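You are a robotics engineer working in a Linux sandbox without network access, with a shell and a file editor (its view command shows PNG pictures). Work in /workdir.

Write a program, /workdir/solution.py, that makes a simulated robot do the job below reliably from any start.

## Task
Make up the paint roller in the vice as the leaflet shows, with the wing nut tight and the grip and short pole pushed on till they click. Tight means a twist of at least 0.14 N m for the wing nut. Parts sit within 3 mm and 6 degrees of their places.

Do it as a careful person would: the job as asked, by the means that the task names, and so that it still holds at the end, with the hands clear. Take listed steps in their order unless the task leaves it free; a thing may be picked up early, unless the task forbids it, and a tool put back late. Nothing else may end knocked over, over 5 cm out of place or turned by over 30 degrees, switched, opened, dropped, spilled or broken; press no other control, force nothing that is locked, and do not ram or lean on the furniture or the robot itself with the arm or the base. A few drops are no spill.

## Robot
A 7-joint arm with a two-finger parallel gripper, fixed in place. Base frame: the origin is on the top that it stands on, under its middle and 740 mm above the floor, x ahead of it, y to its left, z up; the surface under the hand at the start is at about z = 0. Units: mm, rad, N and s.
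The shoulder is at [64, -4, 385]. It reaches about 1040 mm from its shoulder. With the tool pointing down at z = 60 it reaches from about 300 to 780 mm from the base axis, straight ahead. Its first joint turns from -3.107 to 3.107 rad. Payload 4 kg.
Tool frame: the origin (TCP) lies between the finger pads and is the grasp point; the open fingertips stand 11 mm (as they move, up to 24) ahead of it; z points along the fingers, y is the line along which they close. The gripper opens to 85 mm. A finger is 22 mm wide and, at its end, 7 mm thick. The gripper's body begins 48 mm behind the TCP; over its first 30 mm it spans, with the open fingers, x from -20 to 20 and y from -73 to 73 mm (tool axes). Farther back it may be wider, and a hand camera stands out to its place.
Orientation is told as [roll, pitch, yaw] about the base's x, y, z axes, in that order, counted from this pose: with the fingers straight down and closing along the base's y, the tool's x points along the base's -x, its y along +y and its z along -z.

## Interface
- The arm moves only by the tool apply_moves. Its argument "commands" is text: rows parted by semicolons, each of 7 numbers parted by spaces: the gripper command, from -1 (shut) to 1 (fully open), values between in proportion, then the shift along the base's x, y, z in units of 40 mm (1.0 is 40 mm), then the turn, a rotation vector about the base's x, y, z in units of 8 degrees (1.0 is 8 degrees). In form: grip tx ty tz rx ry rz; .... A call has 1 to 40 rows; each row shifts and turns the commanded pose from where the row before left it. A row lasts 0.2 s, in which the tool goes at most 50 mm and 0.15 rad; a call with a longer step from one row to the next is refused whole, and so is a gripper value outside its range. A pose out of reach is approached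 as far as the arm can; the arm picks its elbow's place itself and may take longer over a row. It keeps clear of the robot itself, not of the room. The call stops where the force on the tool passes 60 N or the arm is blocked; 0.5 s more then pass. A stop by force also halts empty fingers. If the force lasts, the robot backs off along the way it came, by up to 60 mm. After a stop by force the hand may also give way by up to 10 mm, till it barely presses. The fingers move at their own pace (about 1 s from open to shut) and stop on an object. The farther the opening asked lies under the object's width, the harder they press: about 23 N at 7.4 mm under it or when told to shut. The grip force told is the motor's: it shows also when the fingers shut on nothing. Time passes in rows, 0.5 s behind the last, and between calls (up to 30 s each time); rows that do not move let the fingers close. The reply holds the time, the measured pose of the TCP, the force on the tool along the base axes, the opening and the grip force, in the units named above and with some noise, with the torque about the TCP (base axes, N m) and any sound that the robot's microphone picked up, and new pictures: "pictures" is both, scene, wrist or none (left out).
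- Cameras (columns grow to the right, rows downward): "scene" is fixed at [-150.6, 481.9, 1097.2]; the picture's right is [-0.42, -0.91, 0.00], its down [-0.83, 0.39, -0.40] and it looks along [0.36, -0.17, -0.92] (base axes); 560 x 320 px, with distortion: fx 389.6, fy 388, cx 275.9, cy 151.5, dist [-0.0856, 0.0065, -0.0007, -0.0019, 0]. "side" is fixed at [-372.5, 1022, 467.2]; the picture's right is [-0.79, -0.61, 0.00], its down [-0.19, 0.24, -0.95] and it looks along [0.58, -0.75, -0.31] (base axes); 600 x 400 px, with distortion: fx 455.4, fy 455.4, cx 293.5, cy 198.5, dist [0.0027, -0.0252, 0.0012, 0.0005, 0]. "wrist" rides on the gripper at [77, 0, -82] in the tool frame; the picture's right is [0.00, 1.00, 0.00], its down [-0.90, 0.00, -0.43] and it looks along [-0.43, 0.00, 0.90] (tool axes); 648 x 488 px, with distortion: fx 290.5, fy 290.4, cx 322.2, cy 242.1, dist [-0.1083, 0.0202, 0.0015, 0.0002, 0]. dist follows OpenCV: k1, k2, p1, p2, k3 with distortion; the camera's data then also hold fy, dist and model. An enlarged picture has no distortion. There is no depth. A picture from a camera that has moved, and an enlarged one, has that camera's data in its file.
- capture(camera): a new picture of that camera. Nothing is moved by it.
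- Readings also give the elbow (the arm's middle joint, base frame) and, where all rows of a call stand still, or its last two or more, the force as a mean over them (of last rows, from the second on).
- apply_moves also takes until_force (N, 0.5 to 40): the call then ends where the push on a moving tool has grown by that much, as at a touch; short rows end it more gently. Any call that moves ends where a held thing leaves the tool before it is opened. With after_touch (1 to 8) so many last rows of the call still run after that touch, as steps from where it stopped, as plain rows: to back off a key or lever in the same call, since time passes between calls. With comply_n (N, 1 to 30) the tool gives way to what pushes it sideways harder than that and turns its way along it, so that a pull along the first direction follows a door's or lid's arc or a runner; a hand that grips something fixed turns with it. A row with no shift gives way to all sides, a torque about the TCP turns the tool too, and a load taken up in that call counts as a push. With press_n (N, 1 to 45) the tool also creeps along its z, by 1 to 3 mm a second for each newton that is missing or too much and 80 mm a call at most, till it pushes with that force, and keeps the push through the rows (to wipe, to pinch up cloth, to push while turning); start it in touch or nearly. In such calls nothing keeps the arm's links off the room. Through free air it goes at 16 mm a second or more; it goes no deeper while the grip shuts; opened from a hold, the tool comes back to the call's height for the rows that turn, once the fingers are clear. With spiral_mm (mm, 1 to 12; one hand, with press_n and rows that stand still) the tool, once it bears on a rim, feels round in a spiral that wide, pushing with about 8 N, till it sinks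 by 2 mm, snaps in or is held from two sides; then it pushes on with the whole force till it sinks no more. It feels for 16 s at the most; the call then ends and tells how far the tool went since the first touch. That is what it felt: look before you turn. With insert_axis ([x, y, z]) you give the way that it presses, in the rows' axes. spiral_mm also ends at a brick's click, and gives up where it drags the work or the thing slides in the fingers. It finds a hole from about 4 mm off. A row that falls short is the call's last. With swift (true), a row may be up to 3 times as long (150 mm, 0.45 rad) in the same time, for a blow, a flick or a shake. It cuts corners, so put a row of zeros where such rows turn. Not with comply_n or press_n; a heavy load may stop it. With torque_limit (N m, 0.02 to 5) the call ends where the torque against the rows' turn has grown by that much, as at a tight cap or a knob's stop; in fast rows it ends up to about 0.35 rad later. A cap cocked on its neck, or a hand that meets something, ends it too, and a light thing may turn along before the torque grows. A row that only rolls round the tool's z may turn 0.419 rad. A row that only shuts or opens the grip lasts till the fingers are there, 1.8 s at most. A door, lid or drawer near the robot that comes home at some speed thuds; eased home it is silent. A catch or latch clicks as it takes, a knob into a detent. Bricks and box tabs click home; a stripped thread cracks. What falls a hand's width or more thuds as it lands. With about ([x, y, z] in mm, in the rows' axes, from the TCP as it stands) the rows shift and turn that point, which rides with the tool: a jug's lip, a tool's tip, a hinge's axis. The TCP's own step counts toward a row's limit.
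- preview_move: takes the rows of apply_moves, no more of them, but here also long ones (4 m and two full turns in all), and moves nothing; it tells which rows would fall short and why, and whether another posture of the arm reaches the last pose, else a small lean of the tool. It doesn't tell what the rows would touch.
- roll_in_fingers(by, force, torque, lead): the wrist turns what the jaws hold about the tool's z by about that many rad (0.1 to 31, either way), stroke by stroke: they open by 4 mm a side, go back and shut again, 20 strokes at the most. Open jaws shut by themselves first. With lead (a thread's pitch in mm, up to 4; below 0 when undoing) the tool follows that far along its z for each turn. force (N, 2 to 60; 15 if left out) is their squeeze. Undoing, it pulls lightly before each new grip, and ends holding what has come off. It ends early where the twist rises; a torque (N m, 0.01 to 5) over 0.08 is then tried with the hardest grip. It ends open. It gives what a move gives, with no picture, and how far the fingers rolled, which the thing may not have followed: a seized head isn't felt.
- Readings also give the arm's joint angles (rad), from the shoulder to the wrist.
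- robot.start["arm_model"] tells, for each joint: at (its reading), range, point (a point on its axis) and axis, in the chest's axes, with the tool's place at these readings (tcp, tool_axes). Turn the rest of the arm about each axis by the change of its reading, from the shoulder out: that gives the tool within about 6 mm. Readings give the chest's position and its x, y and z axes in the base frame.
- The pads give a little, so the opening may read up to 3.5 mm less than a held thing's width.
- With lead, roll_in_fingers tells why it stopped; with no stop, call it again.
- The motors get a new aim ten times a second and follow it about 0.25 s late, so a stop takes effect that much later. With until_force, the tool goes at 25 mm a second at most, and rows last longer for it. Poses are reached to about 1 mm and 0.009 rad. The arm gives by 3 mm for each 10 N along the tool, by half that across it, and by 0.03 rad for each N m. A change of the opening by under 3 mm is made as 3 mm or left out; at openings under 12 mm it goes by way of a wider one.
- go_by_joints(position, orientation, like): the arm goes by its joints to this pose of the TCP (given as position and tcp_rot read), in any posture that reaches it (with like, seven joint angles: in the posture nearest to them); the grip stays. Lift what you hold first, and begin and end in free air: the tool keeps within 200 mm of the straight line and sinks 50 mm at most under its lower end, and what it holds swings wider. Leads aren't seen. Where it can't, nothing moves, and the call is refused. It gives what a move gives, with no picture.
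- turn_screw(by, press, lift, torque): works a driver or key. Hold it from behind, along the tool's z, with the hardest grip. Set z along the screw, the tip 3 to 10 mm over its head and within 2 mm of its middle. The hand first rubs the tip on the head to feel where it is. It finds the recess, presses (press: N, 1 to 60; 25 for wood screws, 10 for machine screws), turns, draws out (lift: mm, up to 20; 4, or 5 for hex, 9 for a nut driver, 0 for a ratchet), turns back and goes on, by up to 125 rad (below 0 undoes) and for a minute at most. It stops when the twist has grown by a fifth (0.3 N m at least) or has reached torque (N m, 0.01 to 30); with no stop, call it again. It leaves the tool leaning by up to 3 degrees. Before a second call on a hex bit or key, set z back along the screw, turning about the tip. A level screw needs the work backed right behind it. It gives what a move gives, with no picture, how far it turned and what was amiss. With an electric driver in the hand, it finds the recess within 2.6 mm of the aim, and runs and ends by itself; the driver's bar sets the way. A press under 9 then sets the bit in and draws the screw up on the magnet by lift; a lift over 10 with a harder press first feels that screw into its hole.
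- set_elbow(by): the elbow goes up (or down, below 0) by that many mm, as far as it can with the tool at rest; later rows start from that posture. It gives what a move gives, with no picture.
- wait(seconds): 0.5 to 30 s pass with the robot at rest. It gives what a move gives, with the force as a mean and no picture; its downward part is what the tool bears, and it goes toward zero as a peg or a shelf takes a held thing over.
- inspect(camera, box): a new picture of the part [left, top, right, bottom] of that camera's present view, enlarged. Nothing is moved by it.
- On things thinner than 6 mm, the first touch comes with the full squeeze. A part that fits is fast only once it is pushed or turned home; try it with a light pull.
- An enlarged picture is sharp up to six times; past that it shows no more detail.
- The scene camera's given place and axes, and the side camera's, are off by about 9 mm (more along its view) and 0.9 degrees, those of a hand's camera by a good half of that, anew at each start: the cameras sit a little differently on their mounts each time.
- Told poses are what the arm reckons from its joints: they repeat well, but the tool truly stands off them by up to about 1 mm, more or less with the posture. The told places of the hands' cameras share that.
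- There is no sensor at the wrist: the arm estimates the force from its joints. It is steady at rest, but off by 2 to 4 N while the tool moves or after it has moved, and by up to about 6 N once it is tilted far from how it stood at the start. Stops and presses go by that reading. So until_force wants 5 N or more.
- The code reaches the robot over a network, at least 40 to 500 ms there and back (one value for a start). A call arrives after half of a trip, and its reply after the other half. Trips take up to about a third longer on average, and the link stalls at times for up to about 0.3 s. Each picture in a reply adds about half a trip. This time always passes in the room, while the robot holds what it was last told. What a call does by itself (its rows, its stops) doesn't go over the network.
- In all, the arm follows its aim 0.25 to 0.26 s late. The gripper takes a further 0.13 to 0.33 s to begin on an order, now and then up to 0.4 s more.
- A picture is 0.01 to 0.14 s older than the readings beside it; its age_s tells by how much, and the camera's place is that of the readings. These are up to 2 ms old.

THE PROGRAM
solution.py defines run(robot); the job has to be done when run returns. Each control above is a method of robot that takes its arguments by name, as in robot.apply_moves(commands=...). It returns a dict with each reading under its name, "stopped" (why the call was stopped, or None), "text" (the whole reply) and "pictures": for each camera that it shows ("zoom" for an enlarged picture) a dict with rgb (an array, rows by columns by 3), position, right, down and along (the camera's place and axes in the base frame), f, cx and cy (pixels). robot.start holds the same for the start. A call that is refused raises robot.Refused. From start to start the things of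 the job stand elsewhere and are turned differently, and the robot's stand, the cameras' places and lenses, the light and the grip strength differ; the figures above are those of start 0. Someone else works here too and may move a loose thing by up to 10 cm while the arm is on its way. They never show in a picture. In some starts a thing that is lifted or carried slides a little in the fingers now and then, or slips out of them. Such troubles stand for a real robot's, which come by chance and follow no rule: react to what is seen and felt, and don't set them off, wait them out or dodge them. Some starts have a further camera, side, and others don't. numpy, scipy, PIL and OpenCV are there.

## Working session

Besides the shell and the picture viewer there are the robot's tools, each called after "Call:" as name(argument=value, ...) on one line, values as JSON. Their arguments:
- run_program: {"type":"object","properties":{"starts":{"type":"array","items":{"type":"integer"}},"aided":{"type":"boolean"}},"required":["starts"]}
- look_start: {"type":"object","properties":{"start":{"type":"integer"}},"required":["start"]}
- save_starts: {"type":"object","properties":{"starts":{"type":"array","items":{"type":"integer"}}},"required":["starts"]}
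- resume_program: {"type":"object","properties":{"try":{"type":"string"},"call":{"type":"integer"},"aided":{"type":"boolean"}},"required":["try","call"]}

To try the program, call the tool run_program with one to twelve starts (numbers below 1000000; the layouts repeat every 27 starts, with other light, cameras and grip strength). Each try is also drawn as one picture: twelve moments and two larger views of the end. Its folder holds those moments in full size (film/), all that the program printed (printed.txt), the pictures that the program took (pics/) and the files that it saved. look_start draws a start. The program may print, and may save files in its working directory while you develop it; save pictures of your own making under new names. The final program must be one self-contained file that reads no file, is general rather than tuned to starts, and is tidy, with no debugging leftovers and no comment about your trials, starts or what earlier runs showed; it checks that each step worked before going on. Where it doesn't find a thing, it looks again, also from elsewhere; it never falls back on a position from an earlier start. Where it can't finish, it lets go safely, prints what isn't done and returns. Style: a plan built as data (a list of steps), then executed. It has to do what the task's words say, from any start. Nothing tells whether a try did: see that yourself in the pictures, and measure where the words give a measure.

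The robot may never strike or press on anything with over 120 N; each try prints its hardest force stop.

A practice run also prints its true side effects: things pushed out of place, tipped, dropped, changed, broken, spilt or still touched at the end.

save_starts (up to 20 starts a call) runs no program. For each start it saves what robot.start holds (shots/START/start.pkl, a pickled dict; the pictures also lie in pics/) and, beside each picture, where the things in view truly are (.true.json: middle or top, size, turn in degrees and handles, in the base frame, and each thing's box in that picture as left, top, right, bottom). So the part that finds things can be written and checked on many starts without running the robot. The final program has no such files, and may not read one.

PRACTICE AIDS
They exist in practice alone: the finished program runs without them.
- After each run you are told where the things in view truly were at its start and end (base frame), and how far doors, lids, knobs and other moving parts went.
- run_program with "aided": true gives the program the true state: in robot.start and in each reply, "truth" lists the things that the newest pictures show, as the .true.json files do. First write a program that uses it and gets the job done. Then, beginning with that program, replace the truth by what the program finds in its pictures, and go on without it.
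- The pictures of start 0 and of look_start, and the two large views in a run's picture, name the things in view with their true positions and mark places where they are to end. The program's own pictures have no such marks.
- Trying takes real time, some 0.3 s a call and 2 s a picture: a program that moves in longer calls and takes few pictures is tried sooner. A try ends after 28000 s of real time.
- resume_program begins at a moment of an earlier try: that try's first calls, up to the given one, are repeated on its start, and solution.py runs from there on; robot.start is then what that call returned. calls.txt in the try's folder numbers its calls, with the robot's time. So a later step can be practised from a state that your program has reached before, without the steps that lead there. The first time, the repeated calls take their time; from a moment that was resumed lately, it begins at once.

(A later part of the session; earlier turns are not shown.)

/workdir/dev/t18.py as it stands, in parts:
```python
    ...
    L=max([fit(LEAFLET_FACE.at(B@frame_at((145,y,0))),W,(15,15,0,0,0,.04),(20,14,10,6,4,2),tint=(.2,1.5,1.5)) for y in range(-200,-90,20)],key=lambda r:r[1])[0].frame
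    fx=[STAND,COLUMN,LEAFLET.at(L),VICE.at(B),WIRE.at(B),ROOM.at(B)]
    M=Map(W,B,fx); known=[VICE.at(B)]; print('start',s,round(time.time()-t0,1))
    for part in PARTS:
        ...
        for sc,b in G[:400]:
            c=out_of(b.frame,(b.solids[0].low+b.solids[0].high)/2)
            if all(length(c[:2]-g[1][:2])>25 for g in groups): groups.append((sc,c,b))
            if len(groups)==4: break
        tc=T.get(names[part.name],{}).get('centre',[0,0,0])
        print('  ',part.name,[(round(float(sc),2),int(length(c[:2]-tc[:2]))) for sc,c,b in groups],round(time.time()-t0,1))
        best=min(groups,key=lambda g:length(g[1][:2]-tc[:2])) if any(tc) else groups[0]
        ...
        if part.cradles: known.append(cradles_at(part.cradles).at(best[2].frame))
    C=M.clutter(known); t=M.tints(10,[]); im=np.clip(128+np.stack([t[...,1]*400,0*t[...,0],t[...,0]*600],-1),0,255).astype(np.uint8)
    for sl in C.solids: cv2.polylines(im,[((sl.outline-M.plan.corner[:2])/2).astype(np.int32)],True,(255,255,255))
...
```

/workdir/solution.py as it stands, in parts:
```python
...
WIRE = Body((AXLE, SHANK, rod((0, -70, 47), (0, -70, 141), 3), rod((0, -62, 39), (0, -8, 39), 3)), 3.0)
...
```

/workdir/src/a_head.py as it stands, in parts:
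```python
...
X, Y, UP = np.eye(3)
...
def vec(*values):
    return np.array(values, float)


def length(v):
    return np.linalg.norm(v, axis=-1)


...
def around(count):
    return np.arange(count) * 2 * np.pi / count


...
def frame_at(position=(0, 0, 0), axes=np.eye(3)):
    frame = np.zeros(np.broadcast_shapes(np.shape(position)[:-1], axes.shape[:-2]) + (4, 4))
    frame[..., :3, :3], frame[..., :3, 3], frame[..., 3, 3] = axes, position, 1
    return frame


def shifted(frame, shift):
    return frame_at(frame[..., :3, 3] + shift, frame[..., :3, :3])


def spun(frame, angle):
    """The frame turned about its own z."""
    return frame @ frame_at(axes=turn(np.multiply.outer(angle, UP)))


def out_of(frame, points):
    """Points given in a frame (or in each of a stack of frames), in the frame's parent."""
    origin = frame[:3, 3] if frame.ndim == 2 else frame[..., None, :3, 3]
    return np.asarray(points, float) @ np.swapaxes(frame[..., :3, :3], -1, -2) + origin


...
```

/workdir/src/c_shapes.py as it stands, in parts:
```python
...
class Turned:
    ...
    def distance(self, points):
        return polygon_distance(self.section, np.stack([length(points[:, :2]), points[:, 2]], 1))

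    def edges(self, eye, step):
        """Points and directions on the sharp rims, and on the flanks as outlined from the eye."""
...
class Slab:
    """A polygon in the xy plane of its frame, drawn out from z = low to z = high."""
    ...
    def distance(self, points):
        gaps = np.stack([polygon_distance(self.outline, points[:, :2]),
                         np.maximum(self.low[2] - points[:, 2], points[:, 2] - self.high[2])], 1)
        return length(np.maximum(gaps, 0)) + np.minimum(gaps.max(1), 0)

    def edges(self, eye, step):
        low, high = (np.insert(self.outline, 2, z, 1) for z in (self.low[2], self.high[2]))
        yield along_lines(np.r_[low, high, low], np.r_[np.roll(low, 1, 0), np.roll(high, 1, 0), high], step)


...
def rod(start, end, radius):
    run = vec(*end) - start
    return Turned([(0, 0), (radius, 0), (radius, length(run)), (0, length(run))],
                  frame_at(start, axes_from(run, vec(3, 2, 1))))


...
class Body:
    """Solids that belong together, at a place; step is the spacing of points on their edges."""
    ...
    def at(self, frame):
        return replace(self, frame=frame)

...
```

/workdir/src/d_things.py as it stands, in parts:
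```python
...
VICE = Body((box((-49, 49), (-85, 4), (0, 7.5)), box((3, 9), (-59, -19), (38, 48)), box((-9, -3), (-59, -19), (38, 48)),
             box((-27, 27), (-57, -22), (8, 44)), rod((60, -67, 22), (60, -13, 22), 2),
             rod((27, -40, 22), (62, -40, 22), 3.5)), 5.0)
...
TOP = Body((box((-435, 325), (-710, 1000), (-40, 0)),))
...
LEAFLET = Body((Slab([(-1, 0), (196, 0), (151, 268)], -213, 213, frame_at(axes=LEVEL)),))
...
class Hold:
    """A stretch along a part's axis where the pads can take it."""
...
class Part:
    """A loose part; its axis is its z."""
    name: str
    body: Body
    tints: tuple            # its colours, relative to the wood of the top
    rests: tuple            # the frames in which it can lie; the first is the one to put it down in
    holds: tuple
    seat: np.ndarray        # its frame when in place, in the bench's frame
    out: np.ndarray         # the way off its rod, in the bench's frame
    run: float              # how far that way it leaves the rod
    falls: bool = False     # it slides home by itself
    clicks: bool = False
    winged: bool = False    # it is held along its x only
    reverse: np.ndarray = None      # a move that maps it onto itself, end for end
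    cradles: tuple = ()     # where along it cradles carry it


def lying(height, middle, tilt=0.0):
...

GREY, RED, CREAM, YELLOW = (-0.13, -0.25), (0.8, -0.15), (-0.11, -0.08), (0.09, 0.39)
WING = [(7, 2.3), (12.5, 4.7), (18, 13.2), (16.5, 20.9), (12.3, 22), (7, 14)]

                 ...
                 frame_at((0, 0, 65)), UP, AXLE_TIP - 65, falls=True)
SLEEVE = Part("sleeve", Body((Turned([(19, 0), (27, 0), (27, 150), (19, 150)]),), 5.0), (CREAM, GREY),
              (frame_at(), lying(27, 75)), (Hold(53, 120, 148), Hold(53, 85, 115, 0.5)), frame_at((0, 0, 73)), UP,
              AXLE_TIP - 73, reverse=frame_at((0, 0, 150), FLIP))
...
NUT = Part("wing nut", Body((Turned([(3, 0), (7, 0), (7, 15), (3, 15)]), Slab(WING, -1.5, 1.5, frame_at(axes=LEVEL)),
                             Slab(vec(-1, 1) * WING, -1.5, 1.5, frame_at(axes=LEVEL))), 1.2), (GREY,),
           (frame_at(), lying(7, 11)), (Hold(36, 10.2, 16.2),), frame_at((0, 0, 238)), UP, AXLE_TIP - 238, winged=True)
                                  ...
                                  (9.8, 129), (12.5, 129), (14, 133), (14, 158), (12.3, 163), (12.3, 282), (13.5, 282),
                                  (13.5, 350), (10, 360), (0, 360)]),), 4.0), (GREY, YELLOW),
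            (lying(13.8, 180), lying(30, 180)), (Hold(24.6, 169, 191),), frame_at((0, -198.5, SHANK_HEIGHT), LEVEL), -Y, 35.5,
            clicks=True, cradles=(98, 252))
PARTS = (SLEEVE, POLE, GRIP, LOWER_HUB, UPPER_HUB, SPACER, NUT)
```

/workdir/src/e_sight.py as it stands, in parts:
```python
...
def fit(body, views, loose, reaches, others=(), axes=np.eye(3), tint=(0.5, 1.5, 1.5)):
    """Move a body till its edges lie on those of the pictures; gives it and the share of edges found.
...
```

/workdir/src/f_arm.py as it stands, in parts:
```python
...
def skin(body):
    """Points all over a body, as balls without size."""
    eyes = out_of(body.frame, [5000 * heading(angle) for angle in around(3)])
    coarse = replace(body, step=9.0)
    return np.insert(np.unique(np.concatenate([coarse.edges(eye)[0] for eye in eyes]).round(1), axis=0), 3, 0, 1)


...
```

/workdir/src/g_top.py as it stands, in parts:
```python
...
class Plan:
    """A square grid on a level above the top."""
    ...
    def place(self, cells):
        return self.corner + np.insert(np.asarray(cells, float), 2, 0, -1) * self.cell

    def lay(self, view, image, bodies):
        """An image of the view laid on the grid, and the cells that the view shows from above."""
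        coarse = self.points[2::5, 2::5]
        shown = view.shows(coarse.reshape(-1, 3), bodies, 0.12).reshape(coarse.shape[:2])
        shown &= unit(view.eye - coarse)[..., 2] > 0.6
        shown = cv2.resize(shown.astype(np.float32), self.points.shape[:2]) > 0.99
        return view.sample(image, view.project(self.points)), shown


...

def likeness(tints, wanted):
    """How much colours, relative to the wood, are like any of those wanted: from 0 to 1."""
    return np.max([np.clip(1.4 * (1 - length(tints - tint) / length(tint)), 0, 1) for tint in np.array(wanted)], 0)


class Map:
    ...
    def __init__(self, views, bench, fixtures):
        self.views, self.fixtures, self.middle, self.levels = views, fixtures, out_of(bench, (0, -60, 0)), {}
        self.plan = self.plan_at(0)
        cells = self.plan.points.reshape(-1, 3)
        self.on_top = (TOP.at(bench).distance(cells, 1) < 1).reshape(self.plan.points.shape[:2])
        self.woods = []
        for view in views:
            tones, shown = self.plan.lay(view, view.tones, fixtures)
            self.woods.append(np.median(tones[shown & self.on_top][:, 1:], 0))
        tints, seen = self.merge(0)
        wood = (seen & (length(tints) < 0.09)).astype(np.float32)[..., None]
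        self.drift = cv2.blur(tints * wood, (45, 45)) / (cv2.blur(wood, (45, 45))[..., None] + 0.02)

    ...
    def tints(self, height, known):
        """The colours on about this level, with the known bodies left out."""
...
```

View /workdir/pics/m.png

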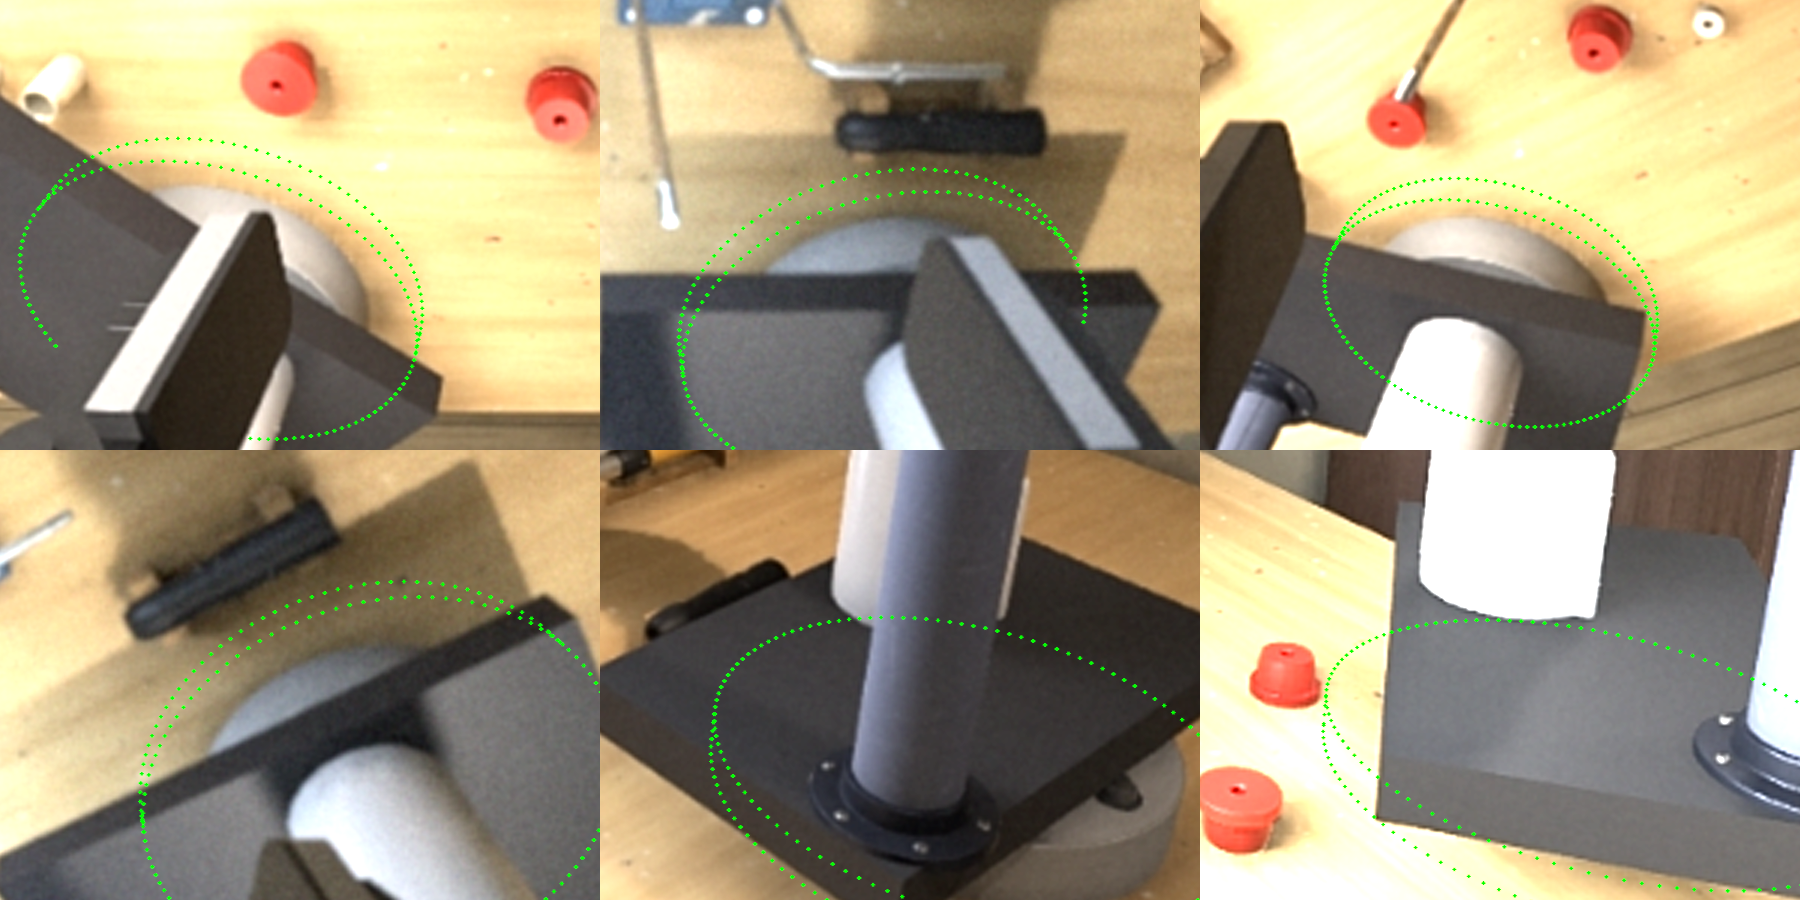

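```bash
cd /workdir && python3 - <<'E'
p='src/g_top.py'; s=open(p).read()
s=s.replace("(length(tints) < 0.09)","(length(tints) < 0.13)")
open(p,'w').write(s)
p='dev/t18.py'; s=open(p).read()
s=s.replace("VICE.at(B),WIRE.at(B),ROOM.at(B)]","VICE.at(B),ROOM.at(B)]")
s=s.replace("if len(groups)==4: break","if len(groups)==10: break\n        groups=[(sc+f,c,b2,f) for sc,c,b in groups for b2,f in [fit(b,W,(5,5,0,0,0,.1),(8,5,3,2),fx)]]; groups.sort(key=lambda g:-g[0])")
s=s.replace("int(length(c[:2]-tc[:2]))) for sc,c,b in groups]","round(f,2),int(length(c[:2]-tc[:2]))) for sc,c,b,f in groups[:4]]")
open(p,'w').write(s)
E
python3 dev/t18.py 0 2 8 9 10 7
```

```text
start 0 4.5
   sleeve [(1.14, 0.46, 1), (0.84, 0.14, 177), (0.78, 0.13, 282), (0.77, 0.1, 486)] 10.0
   pole [(1.07, 0.33, 228), (0.95, 0.25, 2), (0.78, 0.12, 177), (0.63, 0.15, 205)] 18.4
   grip [(1.21, 0.38, 4), (1.14, 0.39, 261), (1.11, 0.4, 269), (1.03, 0.43, 281)] 22.1
   lower hub [(1.35, 0.59, 5), (1.17, 0.27, 152), (0.22, 0.18, 374), (0.17, 0.09, 379)] 24.8
   upper hub [(1.51, 0.61, 1), (0.22, 0.18, 459), (0.19, 0.16, 210), (0.17, 0.09, 509)] 27.3
   spacer [(1.55, 0.59, 1), (1.19, 0.34, 221), (1.14, 0.28, 517), (0.94, 0.16, 489)] 30.7
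   wing nut [(1.08, 0.24, 1), (1.02, 0.17, 413), (0.98, 0.18, 465), (0.97, 0.19, 189)] 33.6
start 2 5.0
   sleeve [(1.08, 0.43, 2), (0.78, 0.12, 434), (0.77, 0.12, 364), (0.76, 0.14, 179)] 10.8
   pole [(0.98, 0.27, 2), (0.85, 0.17, 173), (0.83, 0.16, 217), (0.74, 0.25, 32)] 18.7
   grip [(1.19, 0.37, 2), (1.02, 0.36, 269), (0.89, 0.1, 757), (0.88, 0.18, 300)] 22.4
   lower hub [(1.31, 0.54, 5), (1.17, 0.27, 193), (0.2, 0.17, 357), (0.16, 0.14, 578)] 25.1
   upper hub [(1.47, 0.57, 3), (0.22, 0.2, 212), (0.21, 0.17, 184), (0.2, 0.17, 484)] 28.0
   spacer [(1.43, 0.54, 2), (1.24, 0.35, 573), (1.13, 0.3, 293), (0.9, 0.14, 498)] 31.3
   wing nut [(1.04, 0.26, 2), (1.01, 0.18, 221), (0.99, 0.29, 685), (0.98, 0.19, 275)] 34.3
start 8 4.9
   sleeve [(0.98, 0.45, 2), (0.86, 0.11, 639), (0.73, 0.09, 535), (0.72, 0.19, 203)] 11.1
   pole [(1.04, 0.3, 6), (0.98, 0.38, 36), (0.86, 0.15, 162), (0.86, 0.15, 215)] 19.0
   grip [(1.21, 0.37, 3), (1.01, 0.41, 290), (0.96, 0.38, 265), (0.92, 0.15, 275)] 22.6
   lower hub [(1.34, 0.55, 6), (1.21, 0.3, 107), (0.2, 0.17, 368), (0.2, 0.13, 431)] 25.3
   upper hub [(1.47, 0.56, 1), (0.24, 0.17, 124), (0.21, 0.19, 217), (0.21, 0.18, 164)] 27.9
   spacer [(1.49, 0.55, 2), (1.15, 0.27, 717), (1.07, 0.27, 438), (0.95, 0.17, 202)] 31.4
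   wing nut [(1.37, 0.53, 4), (1.09, 0.21, 457), (1.0, 0.18, 504), (1.0, 0.17, 497)] 34.7
start 9 5.2
   sleeve [(0.73, 0.09, 649), (0.69, 0.11, 574), (0.62, 0.12, 77), (0.62, 0.13, 436)] 11.0
   pole [(0.83, 0.23, 4), (0.68, 0.31, 66), (0.68, 0.15, 135), (0.68, 0.14, 90)] 18.6
   grip [(1.18, 0.32, 1), (0.94, 0.18, 267), (0.87, 0.07, 756), (0.87, 0.16, 280)] 22.5
   lower hub [(1.2, 0.45, 3), (1.16, 0.26, 103), (0.2, 0.16, 674), (0.18, 0.12, 641)] 24.9
   upper hub [(1.45, 0.56, 1), (0.2, 0.16, 705), (0.18, 0.12, 668), (0.15, 0.12, 717)] 27.2
   spacer [(1.46, 0.51, 0), (1.09, 0.26, 618), (0.96, 0.3, 467), (0.91, 0.15, 272)] 30.5
   wing nut [(0.98, 0.14, 72), (0.94, 0.15, 116), (0.92, 0.23, 854), (0.89, 0.14, 125)] 33.2
start 10 5.1
   sleeve [(1.17, 0.44, 5), (0.79, 0.19, 494), (0.77, 0.12, 516), (0.74, 0.15, 567)] 10.8
   pole [(0.95, 0.35, 42), (0.94, 0.21, 6), (0.89, 0.17, 191), (0.89, 0.16, 156)] 18.6
   grip [(1.15, 0.31, 3), (0.99, 0.43, 264), (0.94, 0.25, 298), (0.88, 0.19, 264)] 22.1
   lower hub [(1.33, 0.53, 8), (1.15, 0.25, 166), (0.19, 0.15, 602), (0.18, 0.12, 572)] 24.0
   upper hub [(1.54, 0.63, 1), (0.25, 0.1, 138), (0.19, 0.15, 565), (0.18, 0.12, 521)] 25.8
   spacer [(1.52, 0.56, 0), (1.15, 0.35, 135), (1.14, 0.28, 534), (0.92, 0.15, 400)] 29.5
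   wing nut [(1.28, 0.5, 6), (1.06, 0.2, 503), (1.03, 0.18, 562), (1.0, 0.24, 401)] 32.2
start 7 5.4
   sleeve [(1.11, 0.42, 3), (0.81, 0.1, 121), (0.78, 0.2, 297), (0.76, 0.14, 208)] 11.9
   pole [(0.98, 0.34, 217), (0.96, 0.26, 6), (0.72, 0.17, 183), (0.61, 0.08, 828)] 19.6
   grip [(1.19, 0.33, 4), (0.97, 0.4, 274), (0.92, 0.12, 753), (0.9, 0.11, 734)] 23.5
   lower hub [(1.14, 0.24, 132), (1.1, 0.27, 14), (0.21, 0.18, 430), (0.16, 0.13, 148)] 26.2
   upper hub [(1.45, 0.54, 4), (0.35, 0.15, 92), (0.22, 0.2, 198), (0.21, 0.18, 358)] 28.7
   spacer [(1.46, 0.51, 1), (1.17, 0.32, 271), (1.13, 0.34, 567), (0.96, 0.17, 440)] 32.2
   wing nut [(1.04, 0.25, 4), (1.02, 0.16, 116), (0.97, 0.32, 776), (0.97, 0.16, 171)] 35.1
```

```bash
cd /workdir && cat dev/t10.py | head -12; cat dev/pr.sh dev/mk.sh; head -20 runs/018_start2/calls.txt; cat runs/018_start2/printed.txt | head -8
```

```text
exec(open('dev/lib.py').read())
cal=pickle.load(open('dev/cal.pkl','rb'))
d0=pickle.load(open('shots/0/start.pkl','rb'))
T0=frame_at(d0['position'],Rotation.from_euler('xyz',d0['tcp_rot']).as_matrix()@TOOL_DOWN); CAM=inverse(T0)@View(d0['pictures']['wrist']).told; print(CAM)
def toolview(s):
    d,V=views_of(SURV[s]); W=[V[0]]+V[2:]; K=W[0].lens
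    return View(dict(rgb=np.mean([v.rgb for v in W],0),position=CAM[:3,3],right=CAM[:3,0],down=CAM[:3,1],along=CAM[:3,2],f=K[0,0],fy=K[1,1],cx=K[0,2],cy=K[1,2],dist=W[0].dist),cal[s][0])
PADS=Body(tuple(box((-11,11),sorted((k*42.5,k*49.5)),(-26,11)) for k in (1,-1)),1.5,np.eye(4))
if __name__=='__main__':
  ims=[]
  for s in (0,5,11):
    v=toolview(s); v.rgb=np.clip(v.rgb*1.8,0,255).astype(np.uint8); im=overlay(v,[PADS],s=5); ims+=[im[1250:2050,650:1450],im[1250:2050,1850:2650]]
#!/bin/bash
# compact print
sed -E 's/ q \[[^]]*\]//; s/ go \[[^]]*\]//' "$1/printed.txt" | grep -v "^     \[\"stopped" | cut -c1-${2:-200}
#!/bin/bash
cat "$@" > /workdir/solution.py
1 5.5 s go_by_joints
2 11.1 s go_by_joints
3 16.5 s go_by_joints
4 17.7 s apply_moves
5 18.0 s capture
6 18.5 s inspect
7 24.0 s go_by_joints
8 27.5 s go_by_joints
9 28.7 s apply_moves
10 29.0 s capture
11 31.2 s go_by_joints
12 33.3 s go_by_joints
13 34.5 s apply_moves
14 34.8 s capture
15 37.6 s go_by_joints
16 38.8 s apply_moves
17 39.1 s capture
18 42.5 s go_by_joints
19 43.7 s apply_moves
20 44.0 s capture
[314.17055216 459.29353068  15.        ]
[314.20327486 468.79383424  15.        ]
[(0.44, 0), (0.44, 0), (0.32, -2), (0.3, -180), (0.26, -170), (0.23, 90)] [315.01737535 510.31001623  -4.27772626] 9.48481011390686
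0 28.7 [ 0.86  0.55 -0.02  1.21 -0.14  1.27 -0.84] 14.6
1 34.5 [ 1.19  0.9  -0.04  0.38  0.11  1.75 -0.56] 18.2
2 38.8 [ 1.41  0.75 -0.02  0.92  0.28  1.26 -0.2 ] 20.8
3 43.7 [ 1.26  0.55 -0.06  1.13  0.12  1.15  0.57] 24.0
4 50.0 [ 0.82  0.66 -0.05  1.13 -0.34  1.24  1.76] 27.3
```

```bash
cd /workdir && python3 - <<'E'
p='src/d_things.py'; s=open(p).read()
s=s.replace('''    tints: tuple            # its colours, relative to the wood of the top
''','''    colours: tuple
''')
s=s.replace('''    cradles: tuple = ()     # where along it cradles carry it
''','''    cradles: tuple = ()     # where along it cradles carry it
    mark: Body = None       # the stretch that has those colours, if not all of it
''')
s=s.replace('''GREY, RED, CREAM, YELLOW = (-0.13, -0.25), (0.8, -0.15), (-0.11, -0.08), (0.09, 0.39)
''','''def tinted(*tint):
    """A colour: it tells how much tones, relative to those of the wooden top, are like it, from 0 to 1."""
    return lambda tones: np.clip(1.4 * (1 - length(tones[..., 1:] - tint) / length(tint)), 0, 1)


def dark(tones):
    return np.clip(-2.5 * tones[..., 0] - 1, 0, 1)


GREY, STEEL, CREAM = tinted(-0.13, -0.25), tinted(-0.05, -0.16), tinted(-0.11, -0.08)
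RED, YELLOW = tinted(0.8, -0.15), tinted(0.09, 0.39)
''')
s=s.replace("5.0), (CREAM, GREY),","5.0), (CREAM, dark),").replace("1.2), (GREY,),","1.2), (GREY, STEEL),").replace("4.0), (GREY, YELLOW),","4.0), (YELLOW,),")
s=s.replace("cradles=(98, 252))","cradles=(98, 252), mark=Body((rod((0, 0, 163), (0, 0, 282), 12.3),), 4.0))")
s=s.replace("Hold(53, 120, 148), Hold(53, 85, 115, 0.5)","Hold(54, 120, 148), Hold(54, 85, 115, 0.5)")
open(p,'w').write(s)

p='src/g_top.py'; s=open(p).read()
s=s.replace('''        coarse = self.points[2::5, 2::5]
''','''        coarse = self.points[2::5, 2::5]
        coarse = coarse + (coarse - view.eye) * min(self.corner[2], 60) / (view.eye[2] - self.corner[2])
''').replace("and the cells that the view shows from above.","and the cells that it shows from above, with no body near behind.")
s=s[:s.index("def likeness(")]+'''def likeness(tones, part):
    return np.max([colour(tones) for colour in part.colours], 0).astype(np.float32)


class Map:
    """The tones of what lies on the top, relative to its wood, level by level, as most of the views show them."""

    def __init__(self, views, bench, fixtures):
        self.views, self.fixtures, self.middle, self.levels = views, fixtures, out_of(bench, (0, -60, 0)), {}
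        self.plan = self.plan_at(0)
        cells = self.plan.points
        self.on_top = TOP.at(bench).distance(cells.reshape(-1, 3), 5).reshape(cells.shape[:2]) < 5
        laid = [self.plan.lay(view, view.tones, fixtures) for view in views]
        self.woods = [np.median(tones[shown & self.on_top], 0) for tones, shown in laid]
        tones, self.seen = self.merge(0)
        wood = (self.seen & (length(tones[..., 1:]) < 0.13)).astype(np.float32)
        self.drift = cv2.blur(tones * wood[..., None], (45, 45)) / (cv2.blur(wood, (45, 45))[..., None] + 0.02)

    def plan_at(self, height):
        return Plan(self.middle, 600, 2.0, height)

    def merge(self, height):
        layers, plan, unseen = [], self.plan_at(height), np.float32(99)
        for view, wood in zip(self.views, self.woods):
            tones, shown = plan.lay(view, view.tones, self.fixtures)
            layers.append(np.where((shown & self.on_top)[..., None], tones - wood, unseen))
        layers = np.sort(layers, 0)
        count = (layers < unseen).sum(0, keepdims=True)
        middle = (np.take_along_axis(layers, (count - 1) // 2, 0) + np.take_along_axis(layers, count // 2, 0))[0] / 2
        return middle * (count[0] > 0), count[0, ..., 0] > 0

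    def tones(self, height, known):
        """The tones on about this level, with the known bodies left out."""
        height = 20 * int(height / 20) + 10
        if height not in self.levels:
            tones, seen = self.merge(height)
            self.levels[height] = (tones - self.drift) * seen[..., None]
        covered = np.zeros(self.on_top.shape, np.uint8)
        for body in known:
            for solid in body.solids:
                cv2.fillConvexPoly(covered, self.shadow(replace(body, solids=(solid,)), self.plan.corner), 1)
        return self.levels[height] * (cv2.dilate(covered, np.ones((5, 5))) == 0)[..., None]

    def shadow(self, body, corner):
        """The cells of the outline of a body, from above."""
        cells = (body.edges(body.frame[:3, 3] + 5000 * UP)[0] - corner)[:, :2] / self.plan.cell
        return cv2.convexHull(cells.round().astype(np.int32))

    def guesses(self, part, known):
        """Where and how a part may lie, best first: (match, body)."""
        found, mark = [], part.mark or part.body
        for rest in part.rests:
            points = skin(mark.at(rest))[:, :3]
            reach, height = length(points[:, :2]).max(), points[:, 2].max() - 3
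            alike = likeness(self.tones(height, known), part)
            taller = likeness(self.tones(height + 40, known), part) * (height < 20)
            half = int(reach / self.plan.cell) + 8
            for angle in around(1 if abs(rest[2, 2]) > 0.9 and not part.winged else 2 * max(8, int(reach / 4))):
                frame, inside = spun(frame_at(), angle) @ rest, np.zeros((2 * half + 1,) * 2, np.float32)
                cv2.fillConvexPoly(inside, self.shadow(mark.at(frame), vec(-1, -1, 0) * half * self.plan.cell), 1)
                border = cv2.dilate(inside, np.ones((13, 13))) - cv2.dilate(inside, np.ones((3, 3)))
                match = (cv2.filter2D(alike - 0.4 * taller, -1, inside / inside.sum())
                         - cv2.filter2D(alike, -1, border / border.sum()))
                for _ in range(8):
                    _, best, _, cell = cv2.minMaxLoc(match)
                    found.append((best, part.body.at(shifted(frame, self.plan.place(cell)))))
                    cv2.circle(match, cell, half, 0, -1)
        return sorted(found, key=lambda guess: -guess[0])

    def clutter(self, known):
        """Whatever else stands on the top, as blocks to keep clear of."""
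        low, high = (length(self.tones(height, known)[..., 1:]) > 0.16 for height in (10, 30))
        taken = cv2.morphologyEx((low & high).astype(np.uint8), cv2.MORPH_OPEN, np.ones((4, 4)))
        taken = cv2.morphologyEx(cv2.dilate(taken, np.ones((9, 9))), cv2.MORPH_CLOSE, np.ones((15, 15)))
        outlines = cv2.findContours(taken, cv2.RETR_EXTERNAL, cv2.CHAIN_APPROX_SIMPLE)[0]
        corners = [self.plan.place(cv2.approxPolyDP(outline, 1.5, True)[:, 0]) for outline in outlines]
        return Body(tuple(Slab(outline[:, :2], 0, 70) for outline in corners), frame=np.eye(4))
'''
open(p,'w').write(s)
p='dev/t18.py'; s=open(p).read()
s=s.replace("known=[VICE.at(B)]","known=[VICE.at(B),LEAFLET.at(L)]").replace("t=M.tints(10,[]);","t=M.tones(10,[])[...,1:];").replace("b.solids[0].low+b.solids[0].high","(part.mark or b).solids[0].low+(part.mark or b).solids[0].high")
open(p,'w').write(s)
E
python3 dev/t18.py 0 5 8 9 10 7
```

```text
start 0 4.8
   sleeve [(1.05, 0.46, 1), (0.69, 0.11, 551), (0.69, 0.06, 427), (0.55, 0.04, 380)] 14.4
   pole [(1.08, 0.26, 212), (1.07, 0.25, 112), (0.69, 0.15, 212), (0.69, 0.16, 212)] 27.1
   grip [(1.21, 0.38, 4), (1.0, 0.32, 219), (0.69, 0.18, 209), (0.67, 0.15, 609)] 31.6
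   lower hub [(1.35, 0.59, 5), (1.17, 0.27, 152), (0.18, 0.08, 366), (0.14, 0.12, 378)] 34.8
   upper hub [(1.51, 0.61, 1), (0.2, 0.17, 242), (0.19, 0.16, 210), (0.18, 0.08, 496)] 37.8
   spacer [(1.5, 0.59, 1), (1.1, 0.28, 225), (0.95, 0.27, 519), (0.94, 0.3, 590)] 41.2
   wing nut [(1.36, 0.51, 6), (0.97, 0.21, 459), (0.97, 0.24, 494), (0.94, 0.22, 612)] 44.4
start 5 5.4
   sleeve [(1.22, 0.54, 1), (0.69, 0.11, 469), (0.63, 0.12, 331), (0.56, 0.13, 288)] 15.0
   pole [(1.16, 0.35, 114), (1.15, 0.34, 210), (0.81, 0.27, 208), (0.8, 0.25, 211)] 27.6
   grip [(1.29, 0.42, 2), (1.0, 0.37, 217), (0.73, 0.22, 206), (0.71, 0.21, 620)] 31.7
   lower hub [(1.41, 0.64, 6), (1.22, 0.3, 179), (0.3, 0.28, 338), (0.18, 0.15, 213)] 35.2
   upper hub [(1.58, 0.66, 1), (0.29, 0.27, 494), (0.23, 0.21, 144), (0.23, 0.2, 103)] 38.9
   spacer [(1.5, 0.64, 0), (1.1, 0.38, 57), (1.09, 0.36, 480), (1.07, 0.45, 695)] 42.8
   wing nut [(1.09, 0.4, 665), (1.05, 0.35, 454), (1.04, 0.34, 2), (0.98, 0.27, 276)] 46.2
start 8 4.6
   sleeve [(1.07, 0.45, 1), (0.62, 0.09, 523), (0.62, 0.07, 518), (0.52, 0.11, 435)] 13.4
   pole [(1.15, 0.29, 110), (1.15, 0.29, 214), (0.75, 0.18, 212), (0.74, 0.17, 114)] 25.6
   grip [(1.21, 0.37, 3), (0.99, 0.3, 220), (0.73, 0.22, 596), (0.72, 0.19, 621)] 30.0
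   lower hub [(1.34, 0.55, 6), (1.21, 0.3, 107), (0.2, 0.12, 442), (0.17, 0.14, 237)] 33.6
   upper hub [(1.47, 0.56, 1), (0.24, 0.17, 124), (0.21, 0.19, 217), (0.21, 0.18, 164)] 37.2
   spacer [(1.48, 0.55, 2), (1.01, 0.24, 444), (0.98, 0.28, 506), (0.95, 0.25, 715)] 41.0
   wing nut [(1.38, 0.52, 5), (0.97, 0.27, 619), (0.94, 0.21, 422), (0.93, 0.26, 457)] 44.4
start 9 4.9
   sleeve [(0.98, 0.43, 5), (0.71, 0.19, 506), (0.65, 0.06, 537), (0.59, 0.12, 496)] 14.5
   pole [(0.98, 0.24, 210), (0.97, 0.23, 114), (0.65, 0.16, 210), (0.65, 0.15, 116)] 27.1
   grip [(1.18, 0.32, 1), (0.84, 0.25, 219), (0.68, 0.2, 207), (0.66, 0.13, 624)] 31.5
   lower hub [(1.2, 0.45, 3), (1.16, 0.26, 103), (0.22, 0.16, 648), (0.22, 0.19, 448)] 34.6
   upper hub [(1.45, 0.56, 1), (0.25, 0.22, 458), (0.22, 0.16, 676), (0.22, 0.19, 546)] 37.5
   spacer [(1.41, 0.51, 0), (1.0, 0.22, 407), (0.94, 0.23, 618), (0.82, 0.23, 592)] 41.6
   wing nut [(0.99, 0.23, 845), (0.95, 0.26, 2), (0.94, 0.22, 639), (0.91, 0.17, 110)] 45.1
start 10 5.2
   sleeve [(0.8, 0.13, 18), (0.54, 0.09, 508), (0.54, 0.07, 252), (0.54, 0.06, 633)] 14.5
   pole [(1.11, 0.25, 213), (1.1, 0.24, 109), (0.78, 0.15, 112), (0.77, 0.14, 214)] 27.6
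   grip [(1.15, 0.31, 3), (0.94, 0.26, 218), (0.76, 0.23, 595), (0.72, 0.2, 209)] 32.2
   lower hub [(1.33, 0.53, 8), (1.15, 0.25, 166), (0.18, 0.09, 684), (0.18, 0.13, 572)] 35.0
   upper hub [(1.54, 0.63, 1), (0.27, 0.11, 135), (0.21, 0.18, 268), (0.18, 0.09, 547)] 37.8
   spacer [(1.49, 0.56, 0), (1.01, 0.28, 136), (0.89, 0.27, 617), (0.88, 0.2, 533)] 42.3
   wing nut [(1.23, 0.5, 6), (0.99, 0.24, 394), (0.99, 0.22, 738), (0.94, 0.19, 676)] 45.5
start 7 5.3
   sleeve [(1.07, 0.42, 2), (0.66, 0.09, 427), (0.65, 0.1, 432), (0.56, 0.11, 519)] 15.1
   pole [(1.08, 0.27, 112), (1.07, 0.26, 212), (0.77, 0.22, 116), (0.77, 0.21, 212)] 28.5
   grip [(1.19, 0.33, 4), (0.92, 0.27, 219), (0.72, 0.2, 209), (0.68, 0.16, 744)] 33.1
   lower hub [(1.14, 0.24, 132), (1.1, 0.27, 14), (0.26, 0.24, 506), (0.2, 0.17, 241)] 36.8
   upper hub [(1.45, 0.54, 4), (0.35, 0.15, 92), (0.28, 0.26, 412), (0.22, 0.2, 198)] 40.2
   spacer [(1.4, 0.51, 1), (1.06, 0.27, 270), (1.03, 0.29, 380), (0.96, 0.34, 559)] 44.5
   wing nut [(1.05, 0.34, 763), (1.05, 0.27, 2), (1.01, 0.29, 552), (0.94, 0.2, 187)] 47.9
```

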